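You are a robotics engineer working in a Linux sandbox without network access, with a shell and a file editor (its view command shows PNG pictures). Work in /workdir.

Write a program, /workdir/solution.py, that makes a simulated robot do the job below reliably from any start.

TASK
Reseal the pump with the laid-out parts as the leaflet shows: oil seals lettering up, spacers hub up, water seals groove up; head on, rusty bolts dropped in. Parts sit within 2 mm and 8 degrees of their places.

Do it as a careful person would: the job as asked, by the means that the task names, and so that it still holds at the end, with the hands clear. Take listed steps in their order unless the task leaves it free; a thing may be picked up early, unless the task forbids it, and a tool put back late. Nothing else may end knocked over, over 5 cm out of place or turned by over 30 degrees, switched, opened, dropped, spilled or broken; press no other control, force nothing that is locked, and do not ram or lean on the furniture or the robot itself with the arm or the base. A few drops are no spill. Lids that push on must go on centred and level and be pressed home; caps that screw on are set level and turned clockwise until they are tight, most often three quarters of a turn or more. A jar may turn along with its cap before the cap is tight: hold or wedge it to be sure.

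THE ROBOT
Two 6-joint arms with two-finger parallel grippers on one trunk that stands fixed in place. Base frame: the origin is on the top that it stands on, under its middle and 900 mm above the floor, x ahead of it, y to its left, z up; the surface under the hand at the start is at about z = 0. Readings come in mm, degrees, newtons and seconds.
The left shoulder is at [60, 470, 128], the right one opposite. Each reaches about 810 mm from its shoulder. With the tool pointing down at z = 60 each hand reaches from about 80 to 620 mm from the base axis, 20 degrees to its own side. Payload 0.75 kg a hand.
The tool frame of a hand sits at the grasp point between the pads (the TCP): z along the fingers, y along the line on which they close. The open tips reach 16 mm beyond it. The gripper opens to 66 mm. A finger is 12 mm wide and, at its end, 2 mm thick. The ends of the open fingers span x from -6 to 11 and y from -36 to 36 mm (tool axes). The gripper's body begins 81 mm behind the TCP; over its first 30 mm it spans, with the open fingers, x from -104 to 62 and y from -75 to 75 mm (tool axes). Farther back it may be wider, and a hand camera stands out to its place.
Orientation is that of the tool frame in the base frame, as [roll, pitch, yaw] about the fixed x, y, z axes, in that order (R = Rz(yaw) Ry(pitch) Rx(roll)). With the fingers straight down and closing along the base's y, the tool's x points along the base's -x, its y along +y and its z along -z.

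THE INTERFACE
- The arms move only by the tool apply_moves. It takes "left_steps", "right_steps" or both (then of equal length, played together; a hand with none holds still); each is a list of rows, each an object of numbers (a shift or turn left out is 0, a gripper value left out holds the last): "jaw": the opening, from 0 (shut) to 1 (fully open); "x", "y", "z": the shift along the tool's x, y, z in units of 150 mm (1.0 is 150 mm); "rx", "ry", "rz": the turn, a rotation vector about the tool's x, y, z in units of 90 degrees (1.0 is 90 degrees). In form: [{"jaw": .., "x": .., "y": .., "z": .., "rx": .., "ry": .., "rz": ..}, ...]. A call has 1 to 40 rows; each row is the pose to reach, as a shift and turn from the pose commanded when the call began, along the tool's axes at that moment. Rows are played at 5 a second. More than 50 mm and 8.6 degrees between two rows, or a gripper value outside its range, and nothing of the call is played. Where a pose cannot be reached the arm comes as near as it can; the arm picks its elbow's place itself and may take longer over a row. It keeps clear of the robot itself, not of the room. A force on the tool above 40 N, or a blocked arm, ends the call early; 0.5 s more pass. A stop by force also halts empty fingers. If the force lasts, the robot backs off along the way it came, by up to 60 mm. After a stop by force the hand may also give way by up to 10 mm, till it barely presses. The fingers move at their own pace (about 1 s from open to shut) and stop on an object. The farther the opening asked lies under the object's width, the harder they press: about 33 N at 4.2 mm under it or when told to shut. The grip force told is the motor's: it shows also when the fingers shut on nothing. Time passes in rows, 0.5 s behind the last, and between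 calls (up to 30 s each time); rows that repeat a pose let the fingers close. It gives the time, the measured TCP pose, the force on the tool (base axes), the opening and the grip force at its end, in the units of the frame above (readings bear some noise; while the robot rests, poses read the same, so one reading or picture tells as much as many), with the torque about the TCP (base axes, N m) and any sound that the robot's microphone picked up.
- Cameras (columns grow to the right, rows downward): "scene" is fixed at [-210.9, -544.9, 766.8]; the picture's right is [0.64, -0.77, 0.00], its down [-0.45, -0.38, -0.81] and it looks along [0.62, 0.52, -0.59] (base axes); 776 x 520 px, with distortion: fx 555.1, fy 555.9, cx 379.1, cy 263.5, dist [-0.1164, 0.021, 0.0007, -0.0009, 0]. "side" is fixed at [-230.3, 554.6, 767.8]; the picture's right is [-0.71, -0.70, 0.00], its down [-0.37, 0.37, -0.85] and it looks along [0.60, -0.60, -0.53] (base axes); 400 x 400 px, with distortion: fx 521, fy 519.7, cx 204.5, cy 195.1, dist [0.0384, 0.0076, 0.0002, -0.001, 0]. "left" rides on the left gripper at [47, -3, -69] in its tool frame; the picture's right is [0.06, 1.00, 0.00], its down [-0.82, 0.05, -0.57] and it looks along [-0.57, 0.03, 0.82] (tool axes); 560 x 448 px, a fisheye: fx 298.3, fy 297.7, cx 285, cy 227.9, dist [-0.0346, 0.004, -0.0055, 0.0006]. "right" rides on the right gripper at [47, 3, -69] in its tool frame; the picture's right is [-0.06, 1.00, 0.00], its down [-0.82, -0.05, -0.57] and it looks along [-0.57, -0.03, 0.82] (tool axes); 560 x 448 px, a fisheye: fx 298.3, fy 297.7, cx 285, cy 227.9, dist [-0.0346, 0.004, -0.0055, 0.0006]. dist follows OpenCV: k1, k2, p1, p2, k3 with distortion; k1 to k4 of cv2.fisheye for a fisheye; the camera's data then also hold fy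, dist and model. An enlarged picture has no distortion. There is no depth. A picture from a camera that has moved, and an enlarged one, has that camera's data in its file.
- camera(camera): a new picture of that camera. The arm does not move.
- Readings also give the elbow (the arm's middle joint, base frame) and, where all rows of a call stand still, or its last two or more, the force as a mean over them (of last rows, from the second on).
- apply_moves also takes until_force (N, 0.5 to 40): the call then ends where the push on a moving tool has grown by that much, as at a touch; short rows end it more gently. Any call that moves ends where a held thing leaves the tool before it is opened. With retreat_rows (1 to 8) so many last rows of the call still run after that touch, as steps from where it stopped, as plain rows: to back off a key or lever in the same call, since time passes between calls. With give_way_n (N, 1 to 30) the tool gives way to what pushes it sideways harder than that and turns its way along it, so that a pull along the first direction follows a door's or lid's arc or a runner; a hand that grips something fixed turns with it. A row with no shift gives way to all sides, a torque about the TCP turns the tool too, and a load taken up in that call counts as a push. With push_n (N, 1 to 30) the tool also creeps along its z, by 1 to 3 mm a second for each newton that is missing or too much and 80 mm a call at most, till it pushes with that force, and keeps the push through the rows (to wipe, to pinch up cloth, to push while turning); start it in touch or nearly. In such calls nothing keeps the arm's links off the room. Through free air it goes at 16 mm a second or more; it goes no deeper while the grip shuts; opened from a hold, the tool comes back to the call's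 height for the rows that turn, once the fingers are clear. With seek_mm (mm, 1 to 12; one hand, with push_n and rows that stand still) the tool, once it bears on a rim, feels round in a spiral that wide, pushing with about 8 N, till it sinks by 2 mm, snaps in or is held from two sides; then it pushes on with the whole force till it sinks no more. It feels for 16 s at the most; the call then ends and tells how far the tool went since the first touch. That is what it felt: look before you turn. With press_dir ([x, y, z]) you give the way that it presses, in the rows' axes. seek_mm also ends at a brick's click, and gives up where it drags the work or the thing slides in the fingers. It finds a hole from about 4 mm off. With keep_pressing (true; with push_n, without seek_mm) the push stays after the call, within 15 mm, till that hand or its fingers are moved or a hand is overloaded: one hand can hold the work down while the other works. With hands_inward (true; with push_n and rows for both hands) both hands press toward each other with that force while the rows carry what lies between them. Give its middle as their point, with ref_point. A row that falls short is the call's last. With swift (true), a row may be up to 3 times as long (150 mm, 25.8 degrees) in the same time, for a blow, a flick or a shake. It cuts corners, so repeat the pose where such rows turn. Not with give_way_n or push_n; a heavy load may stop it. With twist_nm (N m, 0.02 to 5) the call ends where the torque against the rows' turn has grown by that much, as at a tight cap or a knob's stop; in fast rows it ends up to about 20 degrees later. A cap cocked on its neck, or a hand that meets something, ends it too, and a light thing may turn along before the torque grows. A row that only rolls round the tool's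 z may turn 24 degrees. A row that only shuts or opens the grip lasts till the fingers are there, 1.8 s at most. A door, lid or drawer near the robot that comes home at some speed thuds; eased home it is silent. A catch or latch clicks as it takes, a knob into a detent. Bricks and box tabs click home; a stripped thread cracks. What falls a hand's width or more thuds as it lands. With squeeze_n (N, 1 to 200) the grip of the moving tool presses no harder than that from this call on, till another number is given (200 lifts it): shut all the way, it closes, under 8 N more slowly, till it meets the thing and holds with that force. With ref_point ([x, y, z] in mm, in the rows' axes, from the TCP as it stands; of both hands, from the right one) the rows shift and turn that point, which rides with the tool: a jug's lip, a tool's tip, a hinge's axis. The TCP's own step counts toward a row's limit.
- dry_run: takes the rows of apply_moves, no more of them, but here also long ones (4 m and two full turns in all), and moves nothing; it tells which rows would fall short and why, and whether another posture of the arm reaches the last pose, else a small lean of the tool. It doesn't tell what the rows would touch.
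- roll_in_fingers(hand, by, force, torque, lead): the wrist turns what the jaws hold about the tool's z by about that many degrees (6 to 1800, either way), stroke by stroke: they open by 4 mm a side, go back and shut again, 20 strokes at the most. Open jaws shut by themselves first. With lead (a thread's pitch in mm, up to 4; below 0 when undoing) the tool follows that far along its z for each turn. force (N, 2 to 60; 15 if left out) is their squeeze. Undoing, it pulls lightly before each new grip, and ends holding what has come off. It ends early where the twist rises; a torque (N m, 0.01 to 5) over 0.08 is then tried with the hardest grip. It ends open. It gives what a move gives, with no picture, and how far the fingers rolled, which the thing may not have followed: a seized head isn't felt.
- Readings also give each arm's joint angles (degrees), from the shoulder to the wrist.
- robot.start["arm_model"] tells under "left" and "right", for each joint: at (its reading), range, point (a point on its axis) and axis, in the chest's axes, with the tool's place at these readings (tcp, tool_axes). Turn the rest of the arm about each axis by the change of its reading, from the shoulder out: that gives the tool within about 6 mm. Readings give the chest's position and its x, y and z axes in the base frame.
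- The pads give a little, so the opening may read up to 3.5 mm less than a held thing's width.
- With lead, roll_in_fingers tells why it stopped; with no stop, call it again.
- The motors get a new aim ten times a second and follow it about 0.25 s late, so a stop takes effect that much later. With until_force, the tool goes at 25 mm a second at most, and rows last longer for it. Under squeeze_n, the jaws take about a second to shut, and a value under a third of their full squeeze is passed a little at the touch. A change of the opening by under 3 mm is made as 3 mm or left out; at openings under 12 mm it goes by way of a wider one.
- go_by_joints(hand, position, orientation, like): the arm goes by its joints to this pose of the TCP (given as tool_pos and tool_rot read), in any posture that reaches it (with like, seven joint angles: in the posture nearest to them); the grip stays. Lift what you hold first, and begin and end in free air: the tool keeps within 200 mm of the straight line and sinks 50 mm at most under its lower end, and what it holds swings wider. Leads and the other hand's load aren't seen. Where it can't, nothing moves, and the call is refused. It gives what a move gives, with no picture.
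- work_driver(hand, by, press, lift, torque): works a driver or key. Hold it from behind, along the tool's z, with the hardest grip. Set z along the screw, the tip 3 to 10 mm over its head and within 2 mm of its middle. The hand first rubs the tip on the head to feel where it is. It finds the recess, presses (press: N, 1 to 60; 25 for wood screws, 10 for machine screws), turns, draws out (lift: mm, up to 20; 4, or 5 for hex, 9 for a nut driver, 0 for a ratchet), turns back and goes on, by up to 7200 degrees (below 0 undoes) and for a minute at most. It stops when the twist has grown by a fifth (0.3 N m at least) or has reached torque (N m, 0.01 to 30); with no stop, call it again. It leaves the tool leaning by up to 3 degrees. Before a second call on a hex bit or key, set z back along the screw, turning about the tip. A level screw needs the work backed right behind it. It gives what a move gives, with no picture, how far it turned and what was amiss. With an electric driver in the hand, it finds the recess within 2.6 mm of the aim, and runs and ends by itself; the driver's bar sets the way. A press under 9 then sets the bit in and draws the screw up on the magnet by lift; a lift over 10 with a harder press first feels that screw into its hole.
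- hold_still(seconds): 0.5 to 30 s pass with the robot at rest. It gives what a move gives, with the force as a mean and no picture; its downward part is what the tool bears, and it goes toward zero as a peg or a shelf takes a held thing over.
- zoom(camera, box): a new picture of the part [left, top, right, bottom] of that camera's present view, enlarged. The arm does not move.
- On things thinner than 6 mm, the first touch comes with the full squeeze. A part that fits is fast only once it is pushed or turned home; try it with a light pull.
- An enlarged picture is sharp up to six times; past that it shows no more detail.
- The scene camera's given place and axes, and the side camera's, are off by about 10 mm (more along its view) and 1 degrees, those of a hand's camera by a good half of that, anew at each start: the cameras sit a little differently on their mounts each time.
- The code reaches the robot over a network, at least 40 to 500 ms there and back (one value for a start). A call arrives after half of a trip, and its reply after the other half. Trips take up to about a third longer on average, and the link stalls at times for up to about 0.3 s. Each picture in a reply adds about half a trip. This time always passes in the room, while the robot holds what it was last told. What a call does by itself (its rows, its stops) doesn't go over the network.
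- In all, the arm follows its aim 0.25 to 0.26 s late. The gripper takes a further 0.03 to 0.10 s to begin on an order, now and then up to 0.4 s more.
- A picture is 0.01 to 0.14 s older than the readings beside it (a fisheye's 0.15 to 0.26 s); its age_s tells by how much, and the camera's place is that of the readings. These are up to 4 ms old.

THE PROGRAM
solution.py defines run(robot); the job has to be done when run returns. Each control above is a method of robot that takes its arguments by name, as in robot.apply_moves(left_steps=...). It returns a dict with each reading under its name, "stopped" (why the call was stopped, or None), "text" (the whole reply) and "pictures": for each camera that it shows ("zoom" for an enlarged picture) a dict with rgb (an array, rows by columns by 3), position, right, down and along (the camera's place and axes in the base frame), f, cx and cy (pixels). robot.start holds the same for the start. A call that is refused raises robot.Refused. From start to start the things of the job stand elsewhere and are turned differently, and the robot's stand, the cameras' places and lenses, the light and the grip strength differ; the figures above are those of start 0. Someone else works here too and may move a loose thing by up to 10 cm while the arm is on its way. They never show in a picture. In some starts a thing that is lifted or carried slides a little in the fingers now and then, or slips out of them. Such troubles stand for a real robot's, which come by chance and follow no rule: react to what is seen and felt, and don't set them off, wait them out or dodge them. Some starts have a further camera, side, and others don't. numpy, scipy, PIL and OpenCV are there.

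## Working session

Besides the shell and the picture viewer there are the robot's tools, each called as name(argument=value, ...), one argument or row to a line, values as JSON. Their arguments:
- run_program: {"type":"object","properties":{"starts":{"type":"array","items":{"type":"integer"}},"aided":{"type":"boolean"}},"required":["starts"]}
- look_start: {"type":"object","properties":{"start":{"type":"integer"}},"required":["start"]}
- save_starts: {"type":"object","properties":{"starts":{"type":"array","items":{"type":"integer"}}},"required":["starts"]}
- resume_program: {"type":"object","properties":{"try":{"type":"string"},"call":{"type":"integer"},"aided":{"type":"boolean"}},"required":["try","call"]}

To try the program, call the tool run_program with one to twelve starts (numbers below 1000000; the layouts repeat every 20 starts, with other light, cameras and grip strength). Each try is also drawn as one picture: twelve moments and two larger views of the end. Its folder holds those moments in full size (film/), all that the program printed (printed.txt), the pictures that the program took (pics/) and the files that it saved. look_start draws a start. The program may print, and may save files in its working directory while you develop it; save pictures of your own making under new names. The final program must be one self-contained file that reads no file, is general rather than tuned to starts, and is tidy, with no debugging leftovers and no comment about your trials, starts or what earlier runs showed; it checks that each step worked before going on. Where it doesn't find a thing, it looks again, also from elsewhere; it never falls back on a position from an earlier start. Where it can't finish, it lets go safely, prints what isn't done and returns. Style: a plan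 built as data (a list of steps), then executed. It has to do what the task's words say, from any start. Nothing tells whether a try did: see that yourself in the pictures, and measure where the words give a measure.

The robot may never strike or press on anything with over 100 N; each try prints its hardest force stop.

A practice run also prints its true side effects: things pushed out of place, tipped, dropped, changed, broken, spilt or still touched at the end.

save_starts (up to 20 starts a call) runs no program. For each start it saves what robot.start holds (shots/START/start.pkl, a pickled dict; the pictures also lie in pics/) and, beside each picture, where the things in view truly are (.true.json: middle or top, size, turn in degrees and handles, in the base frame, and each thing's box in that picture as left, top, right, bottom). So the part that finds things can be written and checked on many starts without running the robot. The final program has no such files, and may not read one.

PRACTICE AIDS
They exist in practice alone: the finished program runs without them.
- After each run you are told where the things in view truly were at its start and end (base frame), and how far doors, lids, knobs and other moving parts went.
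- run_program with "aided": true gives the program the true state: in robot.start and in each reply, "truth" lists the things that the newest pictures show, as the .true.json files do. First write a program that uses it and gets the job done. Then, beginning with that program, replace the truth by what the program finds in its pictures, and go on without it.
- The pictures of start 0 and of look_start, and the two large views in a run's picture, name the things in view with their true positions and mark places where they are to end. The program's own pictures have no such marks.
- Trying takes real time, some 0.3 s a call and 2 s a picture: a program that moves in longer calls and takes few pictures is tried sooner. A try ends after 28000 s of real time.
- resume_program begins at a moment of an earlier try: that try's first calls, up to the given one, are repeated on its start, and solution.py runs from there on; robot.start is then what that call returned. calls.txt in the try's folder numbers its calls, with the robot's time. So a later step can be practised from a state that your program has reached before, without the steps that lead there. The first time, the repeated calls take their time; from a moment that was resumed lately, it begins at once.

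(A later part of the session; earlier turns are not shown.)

```bash
cd /workdir; cat dev/src/h_handle.py dev/src/i_rings.py
```

```text
# ---------------------------------------------------------------- picking up and putting down

# For each shape: the width at which it is held, the fingertips' level on it, and the squeeze.
# A water seal is too soft for a squeeze: the fingers are set a little under its width.
GRIPS = {"oil seal": (20.0, 0.2, 12), "spacer": (18.5, 4.5, 15), "water seal": (21.0, 0.2, None),
         "bolt": (10.0, 0.0, 25)}
FITTING_LEANS = {"ring": range(-10, 6, 5), "bolt": (-45, -40, -35)}
CARRYING_LEANS = range(-45, 11, 5)
HELD, WELL_SEEN = 0.3, 0.5  # shares of a held part's outline


def grasp_pose(part, yaw, lean, roll=0.0):
    """The tool's pose for taking a part, with the lower corner of the fingertips at their level."""
    rot, sine = turn(roll * rot_z(yaw)[:, 0]) @ attitude(yaw, lean), math.sin(math.radians(lean))
    if part.kind == "bolt":
        return pose_at(part.pose.p + 0.1 * abs(roll) * UP, TIP + (-3 * sine, 0, -5.4 + 3.3 * abs(sine)), rot)
    shift = 4.8 * np.clip(-sine / 0.57, -1, 1)
    level = GRIPS[shape_of(part.kind)][1] + (6 - abs(shift)) * abs(sine)
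    return pose_at(part.pose.p + level * UP, TIP + shift * EX, rot)


def load_points(part):
    """The lowest points of a held part, in the tool's frame."""
    return part.hold(np.outer((0, -BOLT_LENGTH), UP) if part.kind == "bolt" else 13 * spokes(4))


def suits_fitting(part):
    """Whether a part points the right way in the fingers."""
    x, y, z = -part.hold.rot[:, 2]
    if part.kind == "bolt":
        return x < 0 and 0.45 < z < 0.85 and abs(y) < 0.2
    return abs(x) < 0.3 and abs(y) < 0.1


class Handler(Workcell):
    """Takes rings and bolts from the bench and moves them on it."""

    def best_grasp(self, part, arms, leans):
        """Cost, arm, yaw, lean and roll of the best way to take a part; None if there is none."""
        clearance = Clearance(self.bench, GRIPS[shape_of(part.kind)][0] + 9, part)
        yaws, rolls = range(-180, 180, 10), [0]
        if part.kind == "bolt":
            yaws = [heading(-part.pose.rot[:, 2])]
            if leans is CARRYING_LEANS:
                yaws, rolls, leans = yaws + [yaws[0] + 180], range(-18, 19, 6), range(-45, 31, 5)
        options = []
        for arm, yaw, lean, roll in product(arms, yaws, leans, rolls):
            pose = grasp_pose(part, yaw, lean, roll)
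            cost = arm.strain(arm.joints(pose)) + 0.12 * abs(lean) * (leans is not FITTING_LEANS["bolt"]) + 0.7 * abs(roll)
            options.append((cost, pose, arm, yaw, lean, roll))
        best = cheapest(options, lambda option: clearance.cost(option[1]))
        return best and (best[0],) + best[2:]

    def relocate(self, part, picture):
        """Find a part on the bench anew in a close picture."""
        shape = shape_of(part.kind)
        fit = see_bolt(picture, part.pose, 6) if shape == "bolt" else see_ring(picture, shape, part.pose, 6)
        note("relocate", part.kind, fit.pose.p, fit.pose.p - part.pose.p, angle_between(fit.pose.rot[:, 2], UP), fit.share)
        if fit.share < 0.45:
            raise Lost("the %s is not where it lay" % part.kind)
        part.pose = fit.pose

    def hover(self, part, arm, *angles):
        """Look at a part from just behind the pose in which it is taken."""
        goal = grasp_pose(part, *angles)
        back = goal.rot @ unit(arm.mount.p - TIP)
        self.go(arm, goal.shifted(min(22 / back[2], 36) * back), GRIPS[shape_of(part.kind)][0] + 16)
        self.relocate(part, arm.zoom(part.middle, 30 if part.kind == "bolt" else 21))

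    def pick(self, part, arm, yaw, lean, roll):
        """Take a part from the bench; gives how well it is seen in the fingers."""
        if part.kind == "bolt":
            yaw += wrap(2 * (heading(part.pose.rot[:, 2]) - yaw)) / 2
        goal = grasp_pose(part, yaw, lean, roll)
        arm.follow([(arm.above(goal, 11), 12, True)], GRIPS[shape_of(part.kind)][0] + 9)
        arm.align(TIP, goal(TIP), 1.0)
        arm.lower(TIP, goal(TIP)[2], urges=1)
        note("down", arm.true_pose()(TIP) - goal(TIP), arm.hand, yaw, lean, roll)
        return self.take(part, arm)

    def take(self, part, arm):
        """Close the fingers on a part that is between them and lift it; gives how well it is seen there."""
        width, _, squeeze = GRIPS[shape_of(part.kind)]
        if squeeze:
            arm.grip(0, squeeze)
        else:
            for under in (1.3, 1.8, 2.4):
                arm.grip(width - under)
                if arm.jaw < width - 0.5:
                    break
                arm.grip(width + 4)
        taken_at = arm.true_pose()
        part.hold = taken_at.inv() @ part.pose
        part.hold.p[1] = TIP[1]
        arm.move(taken_at.shifted(5 * UP), taken_at.shifted(20 * UP), pace=5)
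        share = self.measure_hold(part, arm, arm.zoom(arm.true_pose()(load_points(part)), 9))
        if share < HELD:
            arm.move(taken_at.shifted(6 * UP), pace=5)
            self.release(part, arm)
        return share

    def is_gripped(self, part, arm):
        return arm.jaw > GRIPS[shape_of(part.kind)][0] - 4.5

    def measure_hold(self, part, arm, picture, plunger=None):
        """Measure how a part sits in the fingers; gives how well it is seen."""
        shape = shape_of(part.kind)
        fit = see_held_bolt(picture, part.hold) if shape == "bolt" else see_held_ring(picture, shape, part.hold, plunger)
        hold, share = picture.tool.inv() @ fit.pose, fit.share * self.is_gripped(part, arm)
        note("hold", part.kind, hold.p, hold.p - part.hold.p, angle_between(hold.rot[:, 2], part.hold.rot[:, 2]), fit.share, "jaw", arm.jaw)
        if share >= HELD:
            part.hold = hold
        return share

    def release(self, part, arm, rise=20.0):
        arm.grip(max(arm.jaw, GRIPS[shape_of(part.kind)][0]) + 7)
        part.hold = None
        arm.rise(rise, 6)

    def free_spot(self, part, arm):
        """The pose on the bench to which an arm can bring the part it holds and where the left hand takes it well."""
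        room, clearance = self.bench.room(), Clearance(self.bench, GRIPS[shape_of(part.kind)][0] + 9)
        bolt, here, unhold = part.kind == "bolt", arm.true_pose().p, part.hold.inv()

        def ease(option):
            laid = option[1]
            way = heading(-laid.pose.rot[:, 2]) if bolt else heading(laid.pose.p - self.left.kin.shoulder)
            pose, again = laid.pose @ unhold, grasp_pose(laid, way, -40 * bolt)
            cost = 0.5 * (arm.strain(arm.joints(pose)) + self.left.strain(self.left.joints(again)))
            return cost if cost == math.inf else cost + clearance.cost(pose) + clearance.cost(again)

        options = []
        for x, y in product(range(130, 500, 12), range(-60, 440, 12)):
            spot = vec(x, y, self.level)
            for way in range(0, 360, 30) if self.bench.under(room, spot) > 20 else ():
                laid = Part(part.kind, resting(part.kind, spot, way))
                gap = self.bench.under(room, laid.pose(np.outer((0, -17, -34) if bolt else (0,), UP))).min()
                if gap > 20:
                    options.append((max(0, 38 - gap) + 0.03 * radial(spot - here), laid))
        best = cheapest(options, ease)
        if best is None:
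            raise Failed("there is no free spot for the %s" % part.kind)
        return best[1].pose

    def put_down(self, part, arm):
        laid = self.free_spot(part, arm)
        goal = laid @ part.hold.inv()
        self.go(arm, goal.shifted(12 * UP), load=load_points(part))
        arm.lower(TIP, goal(TIP)[2] - 1.5)
        part.pose = Pose(np.r_[arm.true_pose()(part.hold.p)[:2], laid.p[2]], laid.rot)
        note("put down", part.pose.p, (goal(TIP) - arm.true_pose()(TIP)))
        self.release(part, arm)

    def choose_grasp(self, part, moves):
        """The arm and its angles for fitting a part, or else for moving it to a better spot."""
        direct = self.best_grasp(part, [self.left], FITTING_LEANS["bolt" if part.kind == "bolt" else "ring"])
        if direct and direct[0] < 15 + 10 * moves:
            return direct[1:]
        carry = self.best_grasp(part, self.arms, CARRYING_LEANS)
        if carry is None:
            raise Failed("no hand can take the %s" % part.kind)
        return (direct if direct and direct[0] < carry[0] + 15 else carry)[1:]

    def fetch(self, part):
        """Get a part into the left hand, held as it has to be for fitting."""
        for moves in range(6):
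            grasp, axis = self.choose_grasp(part, moves), part.pose.rot[:, 2]
            self.hover(part, *grasp)
            if axis @ part.pose.rot[:, 2] < 0:  # a bolt lies the other way round
                grasp = self.choose_grasp(part, moves)
                self.hover(part, *grasp)
            arm, share = grasp[0], self.pick(part, *grasp)
            if share > WELL_SEEN and arm is self.left and suits_fitting(part):
                return
            if share >= HELD:
                self.put_down(part, arm)
        raise Lost("the %s could not be gripped well" % part.kind)
# ---------------------------------------------------------------- fitting the rings

SEATS = {"oil seal": 0.0, "spacer": 4.6, "water seal": 12.7}  # above the pump's top
# The way of a ring onto a plunger's top: mm toward its low side, mm up, degrees of tilt.
HOOK = [(2.2, 3.5, 30), (2.2, -1.2, 30), (-1.8, -1.2, 30), (-1.8, -2, 15), (-1.3, -2.8, 0), (0, -8, 0)]


class RingFitter(Handler):
    """Puts rings on the plungers."""

    def seat(self, part, index):
        return np.r_[self.plungers[index, :2], self.pump.p[2] + SEATS[shape_of(part.kind)]]

    def along_pump(self, lean=0.0):
        """The attitude in which the fingers close across the row of plungers."""
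        return attitude(heading(-self.pump.rot[:, 1]), lean)

    def ring_over(self, part, index, beyond, up, tilt):
        """The tool's pose that holds a ring beyond and above a plunger's top, its far side tilted down."""
        ahead = -self.pump.rot[:, 1]
        rot = self.along_pump(math.degrees(math.asin(part.hold.rot[0, 2])))
        rot = turn(np.cross(UP, ahead) * tilt) @ swing(rot @ part.hold.rot[:, 2], UP) @ rot
        return pose_at(self.plungers[index] + beyond * ahead + up * UP, part.hold.p, rot)

    def take_aim(self, part, index, tilt, heights):
        """Measure the held ring and its plunger, whose top is at one of these heights, in one picture."""
        arm = self.left
        for _ in range(3):
            if part.hold is None:
                self.fetch(part)
            self.go(arm, self.ring_over(part, index, 16, 16, tilt), load=load_points(part))
            picture = arm.zoom([self.plungers[index], arm.true_pose()(part.hold.p)], 15)
            share = self.measure_hold(part, arm, picture)
            if share > WELL_SEEN and suits_fitting(part):
                top = np.r_[self.plungers[index, :2], self.pump.p[2]]
                fit = see_plunger(picture, top, self.seat(part, index)[2], heights)
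                note("plunger", index, self.pump.inv()(fit.pose.p), fit.share)
                if fit.share > 0.3:
                    self.plungers[index] = fit.pose.p
                return
            self.put_down(part, arm)
        raise Lost("the %s does not stay in the fingers" % part.kind)

    def hook_on(self, part, index):
        """Hook the bore of a tilted ring over its plunger and level it; gives whether it then slides down."""
        arm, top, at = self.left, self.plungers[index], partial(self.ring_over, part, index)
        beyond, _, tilt = HOOK[0]
        arm.move(at(beyond, 13, tilt), at(beyond, 9, tilt), pace=6)
        arm.align(part.hold.p, at(*HOOK[1])(part.hold.p), 0.8, 4)
        arm.move(*[at(*step) for step in HOOK], pace=1.5, rest=2)
        felt = arm.true_pose()(part.hold.p) - top
        share = self.measure_hold(part, arm, arm.zoom(top, 19), top)
        ring = arm.true_pose() @ part.hold
        note("hooked", felt, ring.p - top, angle_between(ring.rot[:, 2], UP), arm.reading["left_ft_force"])
        return (share >= HELD and max(felt[2], ring.p[2] - top[2]) < -4.2 and radial(ring.p - top) < 3
                and angle_between(ring.rot[:, 2], UP) < 15)

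    def look_at_seat(self, part, index):
        """Find a ring on its plunger; gives its offset from its seat and its tilt."""
        arm, top, seat = self.left, self.plungers[index], self.seat(part, index)
        middle = (seat + top) / 2
        for yaw in (0, 40, -30):
            arm.move(pose_at(middle, TIP + 38 * unit(TIP - arm.mount.p), rot_z(yaw) @ self.along_pump(-5)), jaw=40, pace=12)
            fit = see_threaded_ring(arm.zoom(middle, 22), shape_of(part.kind), top, seat[2])
            offset, tilt = fit.pose.p - seat, angle_between(fit.pose.rot[:, 2], UP)
            note("RESULT", part.kind, index, offset, "tilt", tilt, int(heading(fit.pose.rot[:, 2])), fit.share)
            if fit.share > 0.45:
                part.pose = fit.pose
                return offset, tilt
        raise Lost("the %s is not on its plunger" % part.kind)

    def take_off(self, part):
        """Take a ring that sits askew, the fingers closing along the line about which it is tilted."""
        arm, axis, yaw = self.left, part.pose.rot[:, 2], heading(-self.pump.rot[:, 1])
        width, level, _ = GRIPS[shape_of(part.kind)]
        if angle_between(axis, UP) > 8:
            yaw = min(heading(axis), heading(-axis), key=lambda way: abs(wrap(way - yaw - 40)))
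        rot = swing(UP, unit(axis + UP) if angle_between(axis, UP) > 15 else axis) @ attitude(yaw)
        goal = pose_at(part.pose.p + level * axis, TIP, rot)
        arm.move(goal.shifted(28 * UP), goal.shifted(10 * UP), jaw=width + 7, pace=10)
        arm.align(TIP, goal(TIP), 0.6)
        arm.lower(TIP, goal(TIP)[2], urges=1)
        return self.take(part, arm) >= HELD

    def thread_ring(self, part, index):
        """Bring an oil seal or a spacer down its plunger; the fingers open only at the seat."""
        arm, on_plunger = self.left, False
        for _ in range(8):
            if not on_plunger:
                self.take_aim(part, index, 11, np.arange(13.5, 22.6, 0.75))
                if not self.hook_on(part, index):
                    arm.rise(22)
                    continue
                down = self.seat(part, index)[2] + 0.3 - arm.true_pose()(part.hold.p)[2]
                arm.rise(down, 3, rest=2)
                note("seat", arm.true_pose()(part.hold.p) - self.seat(part, index), arm.reading["left_ft_force"])
                self.release(part, arm, self.plungers[index, 2] + 6 - arm.true_pose()(TIP)[2])
            offset, tilt = self.look_at_seat(part, index)
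            if offset[2] < 1.3 and radial(offset) < 2:
                return
            on_plunger = not self.take_off(part)
        raise Failed("the %s does not go onto its plunger" % part.kind)

    def push_in_plunger(self, index):
        """A soft seal wedges on a plunger that stands far out, but drops over one that is pushed in."""
        arm, top, stop = self.left, self.plungers[index], self.pump.p[2] + PLUNGER_STOP
        self.go(arm, pose_at(np.r_[top[:2], self.pump.p[2] + 28], TIP, self.along_pump()), 0)
        for push in (7, 10, 14):
            arm.lower(TIP, stop - push, 2, rest=3)
            note("pushed in", index, arm.true_pose()(TIP) - np.r_[top[:2], stop], arm.reading["left_ft_force"])
            if arm.true_pose()(TIP)[2] < stop + 1.2:
                break
        top[2] = stop
        arm.rise(14)

    def lay_on(self, part, index):
        """Set a level ring down on its seat."""
        arm, seat = self.left, self.seat(part, index)
        goal = self.ring_over(part, index, 0, seat[2] - self.plungers[index, 2], 0)
        arm.follow([(arm.above(goal, 16), 6, True), (arm.above(goal, 7), 3, False)])
        arm.align(part.hold.p, seat, 0.45, 8)
        arm.lower(part.hold.p, seat[2] - 1.2, 1.5, rest=2)
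        note("laid", arm.true_pose()(part.hold.p) - seat, arm.jaw)
        self.release(part, arm, 12)

    def rub_in(self, part, index):
        """Press lightly on a ring that rests on its plunger's edge, and draw it about till it sinks."""
        arm, seat = self.left, self.seat(part, index)
        offset = (part.pose.p - seat) * [1, 1, 0]

        def tips_at(shift, z):
            return pose_at(seat + shift + z * UP, TIP, self.along_pump())

        arm.move(tips_at(offset, 20), tips_at(offset, 12), jaw=15, pace=8)
        arm.align(TIP, seat + offset + 6 * UP, 0.6, 4)
        arm.lower(TIP, seat[2] + 3.2, 1.5)
        note("rub", arm.true_pose()(TIP) - seat, arm.jaw)
        ways = np.r_[[-unit(offset)], spokes(8) @ rot_z(heading(-offset)).T, [0 * UP]]
        arm.move(*[tips_at(2.3 * way, 3.2) for way in ways], pace=1.2)
        note("rubbed", arm.true_pose()(TIP) - seat)
        arm.zoom(seat, 19)
        arm.rise(12)

    def lay_ring(self, part, index):
        """Put a water seal on its spacer, round the end of the plunger."""
        self.push_in_plunger(index)
        on_plunger = False
        for attempt in range(6):
            if not on_plunger:
                self.take_aim(part, index, 0, [PLUNGER_STOP])
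                self.lay_on(part, index)
            for rubs in range(3):
                offset, tilt = self.look_at_seat(part, index)
                slack = 1 + 0.15 * attempt
                if offset[2] < slack and radial(offset) < slack and tilt < 3 * slack:
                    return
                if rubs == 2 or radial(offset) > 3.5:
                    break
                self.rub_in(part, index)
            on_plunger = not self.take_off(part)
        raise Failed("the %s does not go onto its plunger" % part.kind)
```

```bash
cd /workdir; cat dev/src/j_head.py dev/src/k_bolts.py dev/src/z_plan.py dev/exp10.py dev/devlib.py
```

```text
# ---------------------------------------------------------------- fitting the head

HEAD_WEIGHT = 11.0
HEAD_HEIGHT = 58.0
TOWER_GRIP = 39.0 * UP  # where the fingers take the middle tower
TOWER_WIDTH = 26.0
SHOULDER_TORQUE = 11.6  # N m with which the shoulder still lifts
PLATE = np.array([(x, y, 0) for x in np.linspace(-29, 29, 5) for y in np.linspace(-66, 66, 10)])


def tower_grasp(side, lean, askew=0.0, roll=0.0):
    """The tool's pose in the head's frame; the fingers close across the head's width."""
    return pose_at(TOWER_GRIP, TIP - 5 * UP, rot_z(side) @ turn((roll, 0, 0)) @ attitude(askew, lean))


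def closes_on_tower(grasp):
    """Whether the fingers stay clear of the outer towers when they hold the middle one."""
    points = grasp(finger_points(TOWER_WIDTH + 0.4))
    outer = radial(np.abs(points) - (0, 30, 0))
    return not ((outer < np.where(points[:, 2] < 47, 13, 11)) & (points[:, 2] < HEAD_HEIGHT + 2)).any()


def shoulder_torque(arm, pose):
    """What the arm's own weight and the head's ask of the shoulder."""
    elbow, wrist, tool = arm.kin.frames(arm.kin.inverse(pose))
    weights = 20.6 * (elbow - arm.kin.shoulder) + 12.5 * (wrist - elbow) + 4.35 * (tool.p - wrist)
    out = rot_z(heading(wrist - arm.kin.shoulder))[:, 0]
    return (weights + 10.3 * (tool(TIP) - arm.kin.shoulder)) @ out / 1000


def swung(arm, pose, rise, waist, twist):
    """A tool's pose after the elbow has raised the wrist, the waist has turned and the hand has swung round the wrist."""
    elbow, wrist, _ = arm.kin.frames(arm.kin.inverse(pose))
    z = wrist[2] - elbow[2] + rise
    wrist = elbow + unit((wrist - elbow) * [1, 1, 0]) * math.sqrt(arm.kin.fore ** 2 - z ** 2) + z * UP
    wrist = arm.kin.shoulder + rot_z(waist) @ (wrist - arm.kin.shoulder)
    return pose_at(wrist, -arm.kin.hand * UP, rot_z(waist + twist) @ pose.rot)


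class HeadFitter(RingFitter):
    """Brings the head within the shoulder's strength and sets it on the pump."""

    def find_head(self, part, arms=None):
        """Look at the head from above; gives whether its fifth boss was made out."""
        best = None
        for slant in (8, 30):
            arm = self.view(part.pose((HEAD_HEIGHT + 4) * UP), 150, arms, slant=slant)
            fit, lead = see_head(arm.zoom(part.pose(HOLES + BOSS_HEIGHT * UP), 26), part.pose, 16)
            note("head", fit.pose.p, fit.pose.p - part.pose.p, heading(fit.pose.rot[:, 0]), fit.share, lead, [fit.share_of(k) for k in range(7)])
            if best is None or fit.share > best[0].share:
                best = fit, lead
            if fit.share > 0.6 and lead > 12:
                break
        if best[0].share < 0.42:
            raise Lost("the head is not where it stood")
        part.pose = best[0].pose
        return best[1] > 12

    def carrying_grasp(self, part):
        """A grasp in which the left arm can lift the head and set it on the pump; None if there is none."""
        arm, clearance, options = self.left, Clearance(self.bench, 42, part), []
        for side, lean in product((-90, 90), range(-20, 16, 5)):
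            grasp = tower_grasp(side, lean)
            poses = [part.pose @ grasp, self.pump @ grasp]
            poses += [poses[0].shifted((self.pump.p[2] + 50 - part.pose.p[2]) * UP), poses[1].shifted(40 * UP)]
            cost = sum(arm.strain(arm.joints(pose)) for pose in poses) / 2 + 0.3 * abs(lean + 5)
            if cost < math.inf and max(shoulder_torque(arm, pose) for pose in poses) < SHOULDER_TORQUE:
                options.append((cost, grasp))
        on_bench = part.pose.p[2] < PUMP_HEIGHT / 2
        best = cheapest(options, lambda option: on_bench and clearance.cost(part.pose @ option[1]))

    def hops(self, part):
        """Arms, grasps, and turns of waist and hand that bring the head to a free spot nearer by, with their costs."""
        room, clearance, home = self.bench.room(part), Clearance(self.bench, 42, part), self.left.kin.shoulder
        turns = np.array(list(product(range(-60, 61, 4), range(-160, 161, 10))))
        by_waist, by_both = (np.array([rot_z(waist + k * twist).T for waist, twist in turns]) for k in (0, 1))
        options = []
        for side, lean, askew, roll in product((-90, 90), range(-54, -11, 7), (-7, 0, 7), (-8, 0, 8)):
            grasp = tower_grasp(side, lean, askew, roll)
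            pose = part.pose @ grasp
            if not closes_on_tower(grasp) or clearance.cost(pose) > 0:
                continue
            for arm in self.arms:
                q = arm.joints(pose)
                if arm.margin(q) < 3 or q[ELBOW] < 36:
                    continue
                wrist = pose(-arm.kin.hand * UP)
                plate = (((wrist - arm.kin.shoulder) @ by_waist)[:, None] + (part.pose(PLATE) - wrist) @ by_both
                         + arm.kin.shoulder)
                reach, gap = radial(plate.mean(1) - home), self.bench.under(room, plate).min(1)
                cost = (np.maximum(0, reach - 400) * 0.3 + np.maximum(0, 16 - gap) * 2 + np.abs(turns) @ (0.1, 0.04)
                        + 1.5 * max(0, 66 - q[ELBOW]) + 0.2 * abs(lean) + 0.5 * abs(askew) + 0.9 * abs(roll))
                nearer = reach < radial(part.pose.p - home) - 30
                options += [(cost[k], arm, grasp, *turns[k]) for k in np.flatnonzero(nearer & (gap > 7))]
        return sorted(options, key=lambda option: option[0])

    def plan_hop(self, part):
        """The arm, the grasp, the rise and the turns of the best hop whose way is clear."""
        clearance = Clearance(self.bench, 42, part)
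        for _, arm, grasp, waist, twist in self.hops(part):
            start, load = part.pose @ grasp, grasp.inv()(PLATE)
            end = swung(arm, start, 0, waist, twist)
            if arm.margin(arm.joints(end)) < 6 or clearance.cost(end) > 0:
                continue
            for rise in (26, 38, 52):
                path = [swung(arm, start, rise, waist * t, twist * t) for t in np.linspace(0, 1, 24)]
                joints = np.array([q for q in map(arm.joints, path) if arm.margin(q) > 3])
                if len(joints) < len(path) or np.abs(np.diff(joints, axis=0)).max() > 25:
                    break
                if clearance.passes(path, load):
                    return arm, grasp, rise, waist, twist
        raise Failed("there is no way to bring the head nearer")

    def take_head(self, part, arm, grasp):
        goal = part.pose @ grasp
        self.go(arm, arm.true_pose(arm.above(goal, 32)), 44)
        arm.follow([(arm.above(goal, 8), 6, False)])
        arm.align(TIP, goal(TIP), 1.0, 4)
        arm.lower(TIP, goal(TIP)[2], urges=1)
        arm.relax()
        arm.grip(0)
        part.hold = arm.true_pose().inv() @ part.pose
        note("took head", arm.hand, arm.jaw, (goal.inv() @ arm.true_pose()).p)
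        self.check_head_held(part, arm)
        arm.load = HEAD_WEIGHT

    def check_head_held(self, part, arm):
        if not -6 < arm.jaw - TOWER_WIDTH < 4:
            self.let_go_of_head(part, arm)
            raise Lost("the head is not in the fingers")

    def let_go_of_head(self, part, arm):
        arm.load = 0.0
        arm.relax()
        pose = arm.true_pose() @ part.hold
        part.pose, part.hold = Pose(pose.p, rot_z(heading(pose.rot[:, 0]))), None
        arm.grip(44)
        arm.rise(36)

    def hop(self, part):
        """Far out the shoulder cannot lift the head, but it can hold still while the other joints move it."""
        arm, grasp, rise, waist, twist = self.plan_hop(part)
        note("hop", arm.hand, rise, waist, twist, arm.joints(part.pose @ grasp))
        self.take_head(part, arm, grasp)
        start, level = arm.true_pose(), part.pose.p[2]

        def height():
            return (arm.true_pose() @ part.hold).p[2] - level

        for _ in range(8):
            if height() < rise - 5:
                arm.move(swung(arm, arm.true_pose(), rise - height() + 1, 0, 0), pace=5, rest=2)
                note("lifted", height(), arm.q, arm.reading[arm.hand + "_ft_force"], arm.jaw)
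                continue
            arm.relax()
            here = arm.true_pose()
            wrists = [pose(-arm.kin.hand * UP) - arm.kin.shoulder for pose in (start, here)]
            waist_left = waist - wrap(heading(wrists[1]) - heading(wrists[0]))
            twist_left = wrap(waist + twist - waist_left - turn_of(here.rot @ start.rot.T)[2])
            count = 3 + int(max(abs(waist_left + twist_left) / 3.5, abs(twist_left) / 3.5, abs(waist_left)))
            eased = (1 - np.cos(np.linspace(0, math.pi, count)[1:])) / 2
            stopped = arm.move(*[swung(arm, here, 0, waist_left * t, twist_left * t) for t in eased], rest=2)
            note("swung", (arm.true_pose() @ part.hold).p, arm.q, arm.reading[arm.hand + "_ft_force"], arm.jaw)
            if not stopped:
                break
        for _ in range(4):
            arm.rise(-height() - 5, 4, rest=2)
            note("set down", height(), arm.q, arm.reading[arm.hand + "_ft_force"])
            if height() < 3:
                break
        self.let_go_of_head(part, arm)
        part.pose.p[2] = level

    def sight_head(self, part):
        """Hold the head beside the pump and measure both in one picture; gives the pump's pose."""
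        arm = self.left
        arm.rise(28, 5)
        note("lifted", (arm.true_pose() @ part.hold).p - part.pose.p, arm.q, arm.reading["left_ft_force"], arm.jaw)
        self.go(arm, self.pump.shifted(self.pump.rot @ (-74, 0, 38)) @ part.hold.inv(), load=part.hold(PLATE), pace=18)
        self.check_head_held(part, arm)
        picture = arm.zoom(np.r_[self.pump(HOLES), (arm.true_pose() @ part.hold)(HOLES + BOSS_HEIGHT * UP)], 12)
        fit = see_held_head(picture, part.hold)
        hold = picture.tool.inv() @ fit.pose
        note("head in hand", (part.hold.inv() @ hold).p, turn_of((part.hold.inv() @ hold).rot), fit.share, [fit.share_of(k) for k in range(7)])
        if fit.share > 0.4:
            part.hold = hold
        fit = Fit([picture], partial(pump_outline, plungers=()), self.pump, (1, 1, 1, 0.1, 0.1, 0.3),
                  reaches=(8, 6, 4, 3), least=0.03)
        note("pump beside head", fit.pose.p - self.pump.p, turn_of(self.pump.rot.T @ fit.pose.rot), fit.share, [fit.share_of(k) for k in range(5)])
        return fit.pose if fit.share > 0.4 else self.pump

    def set_head_on(self, part):
        """Lower the head over the rings; where it rests on them, work it about under part of its weight."""
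        arm, pump = self.left, self.sight_head(part)

        def head_at(offset, yaw=0.0):
            return pump @ Pose(offset, rot_z(yaw)) @ part.hold.inv()

        def height():
            off = pump.inv() @ arm.true_pose() @ part.hold
            note("over pump", off.p, turn_of(off.rot), arm.reading["left_ft_force"])
            return off.p[2]

        arm.move(head_at(vec(0, 0, 34)), pace=8)
        arm.follow([(arm.above(head_at(3 * UP), 20), 3, True)], rest=2)
        for z in (11, -9):
            arm.align(part.hold.p, pump(max(z, 5) * UP), 0.6)
            height()
            arm.lower(part.hold.p, pump.p[2] + z, 2, rest=2)
        for radius in (2, 3, 4, 5):
            z = height()
            arm.look()
            if z < 2.2:
                break
            round_about = [head_at(radius * way + (z - 5) * UP, 1.2 * (-1) ** k) for k, way in enumerate(spokes(8))]
            arm.move(*round_about, head_at((z - 5) * UP), head_at(-9 * UP), pace=1.5, rest=2)
        self.let_go_of_head(part, arm)

    def fit_head(self, part, _):
        for _ in range(8):
            known = self.find_head(part, [self.left] if part.pose.p[2] > PUMP_HEIGHT / 2 else None)
            off = self.pump.inv() @ part.pose
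            note("RESULT head", off.p, turn_of(off.rot))
            if radial(off.p) < 2.2 and abs(off.p[2]) < 2.5 and abs(heading(off.rot[:, 0])) < 4:
                return
            grasp = self.carrying_grasp(part) if known or radial(off.p) < 20 else None
            if grasp:
                self.take_head(part, self.left, grasp)
                self.set_head_on(part)
            else:
                self.hop(part)
        raise Failed("the head does not sit on the pump")
# ---------------------------------------------------------------- dropping the bolts in

class BoltFitter(HeadFitter):
    """Drops bolts into the head's bosses."""

    def upright_way(self, part, boss):
        """The turn about its axis at which the left hand best holds a bolt upright over a boss."""
        arm, clearance, options = self.left, Clearance(self.bench, 18), []
        for way in range(0, 360, 10):
            poses = [Pose(boss + (BOLT_LENGTH + z) * UP, rot_z(way)) @ part.hold.inv() for z in (10, -12)]
            options.append((sum(arm.strain(arm.joints(pose)) for pose in poses) / 2, poses[1], way))
        best = cheapest(options, lambda option: clearance.cost(option[1]))
        if best is None:
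            raise Failed("the hand cannot hold a bolt over its hole")
        return best[2]

    def insert(self, part, boss):
        """Feel a bolt's tip into a boss and let it drop; gives whether it was let go."""
        arm, way = self.left, self.upright_way(part, boss)

        def tip_at(point):
            return Pose(point + BOLT_LENGTH * UP, rot_z(way)) @ part.hold.inv()

        aside = unit(-tip_at(boss).rot[:, 2] * [1, 1, 0])
        self.go(arm, tip_at(boss - 16 * aside + 42 * UP), load=load_points(part))
        picture = arm.zoom(np.r_[[boss], arm.true_pose()(load_points(part))], 9)
        if self.measure_hold(part, arm, picture) < HELD or not suits_fitting(part):
            self.put_down(part, arm)
            return False
        fit = see_boss(picture, Pose(boss, LEVEL))
        note("boss", fit.pose.p - boss, fit.share, "aside", heading(aside), arm.q)
        if fit.share > 0.4:
            boss = fit.pose.p
        tip = part.hold(-BOLT_LENGTH * UP)
        arm.move(tip_at(boss + 40 * UP), tip_at(boss + 12 * UP), tip_at(boss + 5 * UP), pace=6)
        for offset in np.r_[[0 * UP, 0 * UP], 0.9 * spokes(5)]:
            arm.align(tip, boss + offset, 0.4)
            arm.lower(tip, boss[2] - 6, 1.5, rest=2)
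            note("tip", offset, arm.true_pose()(tip) - boss)
            arm.zoom(np.r_[[boss], arm.true_pose()(load_points(part))], 9)
            if arm.true_pose()(tip)[2] < boss[2] - 3.5:
                break
            arm.lower(tip, boss[2] + 5)
        else:
            arm.rise(30)
            return False
        arm.move(tip_at(boss + offset - 12 * UP), pace=2.5)
        note("deep", arm.true_pose()(tip) - boss)
        arm.grip(18)
        part.hold = None
        arm.move(arm.true_pose().shifted(20 * UP + 10 * aside), pace=6)
        return True

    def drop_bolt(self, part, index):
        head = next(part for part in self.parts if part.kind == "head")
        boss = head.pose(HOLES[index] + BOSS_HEIGHT * UP)
        for _ in range(5):
            if part.hold is None:
                self.fetch(part)
            if self.insert(part, boss):
                fit = see_standing_bolt(self.left.zoom(boss + 10 * UP, 22), boss)
                note("RESULT bolt", fit.pose.p - boss, fit.share)
                part.pose = fit.pose
                return
        raise Failed("the bolt does not go into its hole")
# ---------------------------------------------------------------- the plan

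class Mechanic(BoltFitter):
    """Carries out the steps of the plan."""

    def empty_hands(self):
        for part in self.parts:
            if part.hold is not None and part.kind != "head":
                self.put_down(part, self.active)

    def choose(self, kind):
        parts = [part for part in self.parts if part.kind == kind and not part.fitted]
        if not parts:
            raise Lost("no %s was found" % kind)
        return min(parts, key=lambda part: radial(part.middle - self.left.kin.shoulder))

    def perform(self, action, kind, place):
        """Do one step; where something is not found, look round again and start the step anew."""
        trouble = None
        for _ in range(4):
            try:
                if trouble or self.pump is None:
                    self.empty_hands()
                    self.take_stock()
                part = self.choose(kind)
                action(self, part, place)
                part.fitted = True
                return
            except Lost as lost:
                note("LOST", lost)
                trouble = lost
        raise trouble

    def stand_clear(self):
        self.empty_hands()
        for arm in self.arms:
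            park(arm)


PLAN = ([(Mechanic.thread_ring, "oil seal", plunger) for plunger in range(3)]
        + [(Mechanic.thread_ring, kind, plunger) for plunger, kind in enumerate(SPACERS)]
        + [(Mechanic.lay_ring, "water seal", plunger) for plunger in range(3)]
        + [(Mechanic.fit_head, "head", 0)]
        + [(Mechanic.drop_bolt, "bolt", hole) for hole in range(5)])


def run(robot):
    mechanic, steps = Mechanic(robot), list(PLAN)
    try:
        while steps:
            mechanic.perform(*steps[0])
            steps.pop(0)
    except (Failed, robot.Refused) as trouble:
        print("Stopped: %s." % trouble)
        print("Not done: %s." % ", ".join("%s (place %d)" % (kind, place + 1) for _, kind, place in steps))
    mechanic.stand_clear()
import sys; sys.path.insert(0,'/workdir/dev')
from devlib import *
import resource, traceback
S=load()
from sol import *
note=lambda *a: S.note(*a)
CAP=42*60
def steps_for(k):
    return PLAN[9:] if k in SHORT else PLAN
SHORT=(20,33,36)
def run(robot):
    t0=time.time(); r=begin(S,robot); w=S.Mechanic(r); done=[]
    open('src.py','w').write(source())
    try:
        for n,step in enumerate(steps_for(which())):
            if time.time()-t0>CAP: note('TIME CAP'); break
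            note('=== STEP',step[1],step[2],'t %.0f real %.0f cpu %.0f'%(w.left.reading['time'],time.time()-t0,time.process_time()))
            try: w.perform(*step); done.append('.')
            except Exception as e:
                note('FAILED',repr(e)); done.append('X')
                if not isinstance(e,S.Failed): note(traceback.format_exc())
                if w.pump is None or step[1]=='head' or done.count('X')>2: break
                w.active.load=0; w.active.grip(40); w.active.rise(25)
                for p in w.parts: p.hold=None
            if n==0: savecal(w.arms,'cal.pkl')
            if (step[1],step[2]) in (('water seal',2),('head',0)): checkpoint(w,r,step[1][0])
        w.stand_clear()
    except Exception: note(traceback.format_exc())
    print(''.join(done),'calls',r.n,'real %.0f cpu %.0f rss %d'%(time.time()-t0,time.process_time(),resource.getrusage(0).ru_maxrss/1024))
import sys, pickle, time, os, glob, types, builtins, json
import numpy as np
np.set_printoptions(suppress=True,linewidth=200,precision=2)
def source(): return '\n\n'.join(open(f).read().rstrip()+'\n' for f in sorted(glob.glob('/workdir/dev/src/*.py')))
def load():
    m=types.ModuleType('sol'); src=source(); fn='/tmp/sol_%d.py'%(hash(src)%10**8); open(fn,'w').write(src); exec(compile(src,fn,'exec'),m.__dict__); sys.modules['sol']=m; return m
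class Proxy:
    """logs every call to log.pkl (a stream)"""
    def __init__(s,robot):
        s._r=robot; s.start=robot.start; s.Refused=robot.Refused; s._f=open('log.pkl','wb'); s.n=0; s._dump(('start',{},robot.start)); s.out=open('out.txt','w')
    def _dump(s,e):
        import cv2
        n,k,r=e; r=dict(r)
        if r.get('pictures'): r['pictures']={c:dict(p,rgb=cv2.imencode('.png',p['rgb'],[cv2.IMWRITE_PNG_COMPRESSION,1])[1]) for c,p in r['pictures'].items()}
        pickle.dump((n,k,r),s._f); s._f.flush()
    def say(s,*a): builtins.print('[%d]'%s.n,*a,file=s.out,flush=True)
    def __getattr__(s,name):
        def f(**k):
            t=time.time(); r=getattr(s._r,name)(**k); s.n+=1; s._dump((name,k,dict(r,real=time.time()-t)))
            if r.get('stopped'): s.say('STOPPED',r['stopped'])
            return r
        return f
def readlog(run):
    import cv2
    f=open(f'/workdir/runs/{run}/log.pkl','rb'); L=[]
    while True:
        try: L.append(pickle.load(f))
        except Exception: break
    return L
def dec(r):
    import cv2
    r=dict(r)
    if r.get('pictures'): r['pictures']={c:dict(p,rgb=cv2.imdecode(p['rgb'],1)) for c,p in r['pictures'].items()}
    return r
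class Fake:
    def __init__(s,L): s.start=dec(L[0][2]); s.Refused=Exception
def rebuild(S,run,upto=None):
    """arms and pictures of a logged run (pictures carry .n, the call number)"""
    L=readlog(run); rb=Fake(L); arms={h:S.Arm(rb,h) for h in S.HANDS}; P=[]
    for n,(name,k,r) in enumerate(L[:upto]):
        if n==0: continue
        if 'left_tool_pos' in r:
            for a in arms.values(): a.note(r)
        if name in('camera','zoom') and k['camera'] in arms:
            p=S.Picture(list(dec(r)['pictures'].values())[0],arms[k['camera']]); p.n=n; P.append(p)
    return L,arms,P
def truth(i):
    T={}
    for c in ['scene','left','right','side']:
        for th in json.load(open(f'/workdir/shots/{i%20}/pics/000_{c}.true.json'))['things']: T[(th['name'],tuple(th['centre']))]=th
    return list(T.values())
def calibrated(S,run,upto=None):
    """rebuild + calibration from the first 20 survey pictures, cached"""
    L,arms,P=rebuild(S,run,upto); f=f'/workdir/runs/{run}/cal.pkl'
    if not os.path.exists(f):
        sv=[]
        for h in S.HANDS: sv+=[p for p in P if p.arm is arms[h] and p.dist is not None][:len(S.SURVEY)]
        X=S.calibrate(list(arms.values()),sv); savecal(arms.values(),f,X)
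    loadcal(S,arms.values(),f)
    for p in P: p.locate()
    for a in arms.values():
        own=[p for p in P if p.arm is a and p.dist is not None][:len(S.SURVEY)]
        if len(own)==len(S.SURVEY): a.open_view=S.open_view(own)
    return L,arms,P
def savecal(arms,f,X=None):
    pickle.dump(dict({a.hand:(a.offset,a.mount.p,a.mount.rot,a.given_mount.p,a.given_mount.rot,a.given_bias) for a in arms},X=X),open(f,'wb'))
def loadcal(S,arms,f):
    C=pickle.load(open(f,'rb'))
    for a in arms:
        c=C[a.hand]; a.offset=c[0]; a.mount=S.Pose(c[1],c[2]); a.given_mount=S.Pose(c[3],c[4]); a.given_bias=c[5]
    return C.get('X')
def show(ims,out='/tmp/m.png',cols=2,scale=1.0):
    sys.path.insert(0,'/workdir'); from mont import mont
    mont([np.ascontiguousarray(np.clip(i[...,::-1] if i.ndim==3 else i,0,255).astype(np.uint8)) for i in ims],out,cols,scale)
def gam(im,g=0.55): return (255*(np.clip(im,0,255)/255.)**g).astype(np.uint8)
def draw(p,outs,g=0.55,im=None,col=(0,255,0),sc=1):
    import cv2
    if im is None:
        im=gam(p.rgb,g).copy()
        if sc!=1: im=cv2.resize(im,None,fx=sc,fy=sc,interpolation=cv2.INTER_CUBIC)
    for o in (outs if isinstance(outs,list) else [outs]):
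        for u,v in zip(p.project(o.points),o.visible):
            if v and np.abs(u).max()<3000: cv2.circle(im,tuple(np.int32(((u+0.5)*sc-0.5)*8).tolist()),8,col,-1,cv2.LINE_AA,3)
    return im
def commands(S,L,hand):
    """commanded pose after each call, None where unknown"""
    from scipy.spatial.transform import Rotation
    out=[]; c=None
    for name,k,r in L:
        if name=='go_by_joints' and k['hand']==hand: c=S.Pose(k['position'],Rotation.from_euler('xyz',k['orientation'],degrees=True).as_matrix())
        if name=='apply_moves' and hand+'_steps' in k and c is not None:
            w=k[hand+'_steps'][-1]; c=c@S.Pose(150*np.array([w[a] for a in 'xyz']),S.turn(90*np.array([w['r'+a] for a in 'xyz'])))
            if r['stopped'] or 'out of reach' in r['text']: c=None
        out.append(c)
    return out
def fmt(a):
    if isinstance(a,(float,np.floating)): return '%.2f'%a
    if isinstance(a,(list,tuple)): return '['+' '.join(map(fmt,a))+']'
    return str(a)
def begin(S,robot):
    r=Proxy(robot); S.note=lambda *a: r.say(*map(fmt,a)); return r
def checkpoint(w,r,tag):
    for a in w.arms: a.robot=None
    pickle.dump(w,open('ck_%s.pkl'%tag,'wb'))
    for a in w.arms: a.robot=r
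    r.say('CHECKPOINT',tag)
def restore(S,r,run,tag):
    w=pickle.load(open(f'/workdir/runs/{run}/ck_{tag}.pkl','rb'))
    for a in w.arms: a.robot=r
    savecal(w.arms,'cal.pkl')
    return w
def which():
    import re
    return int(re.search(r'start(\d+)',os.getcwd())[1])
```

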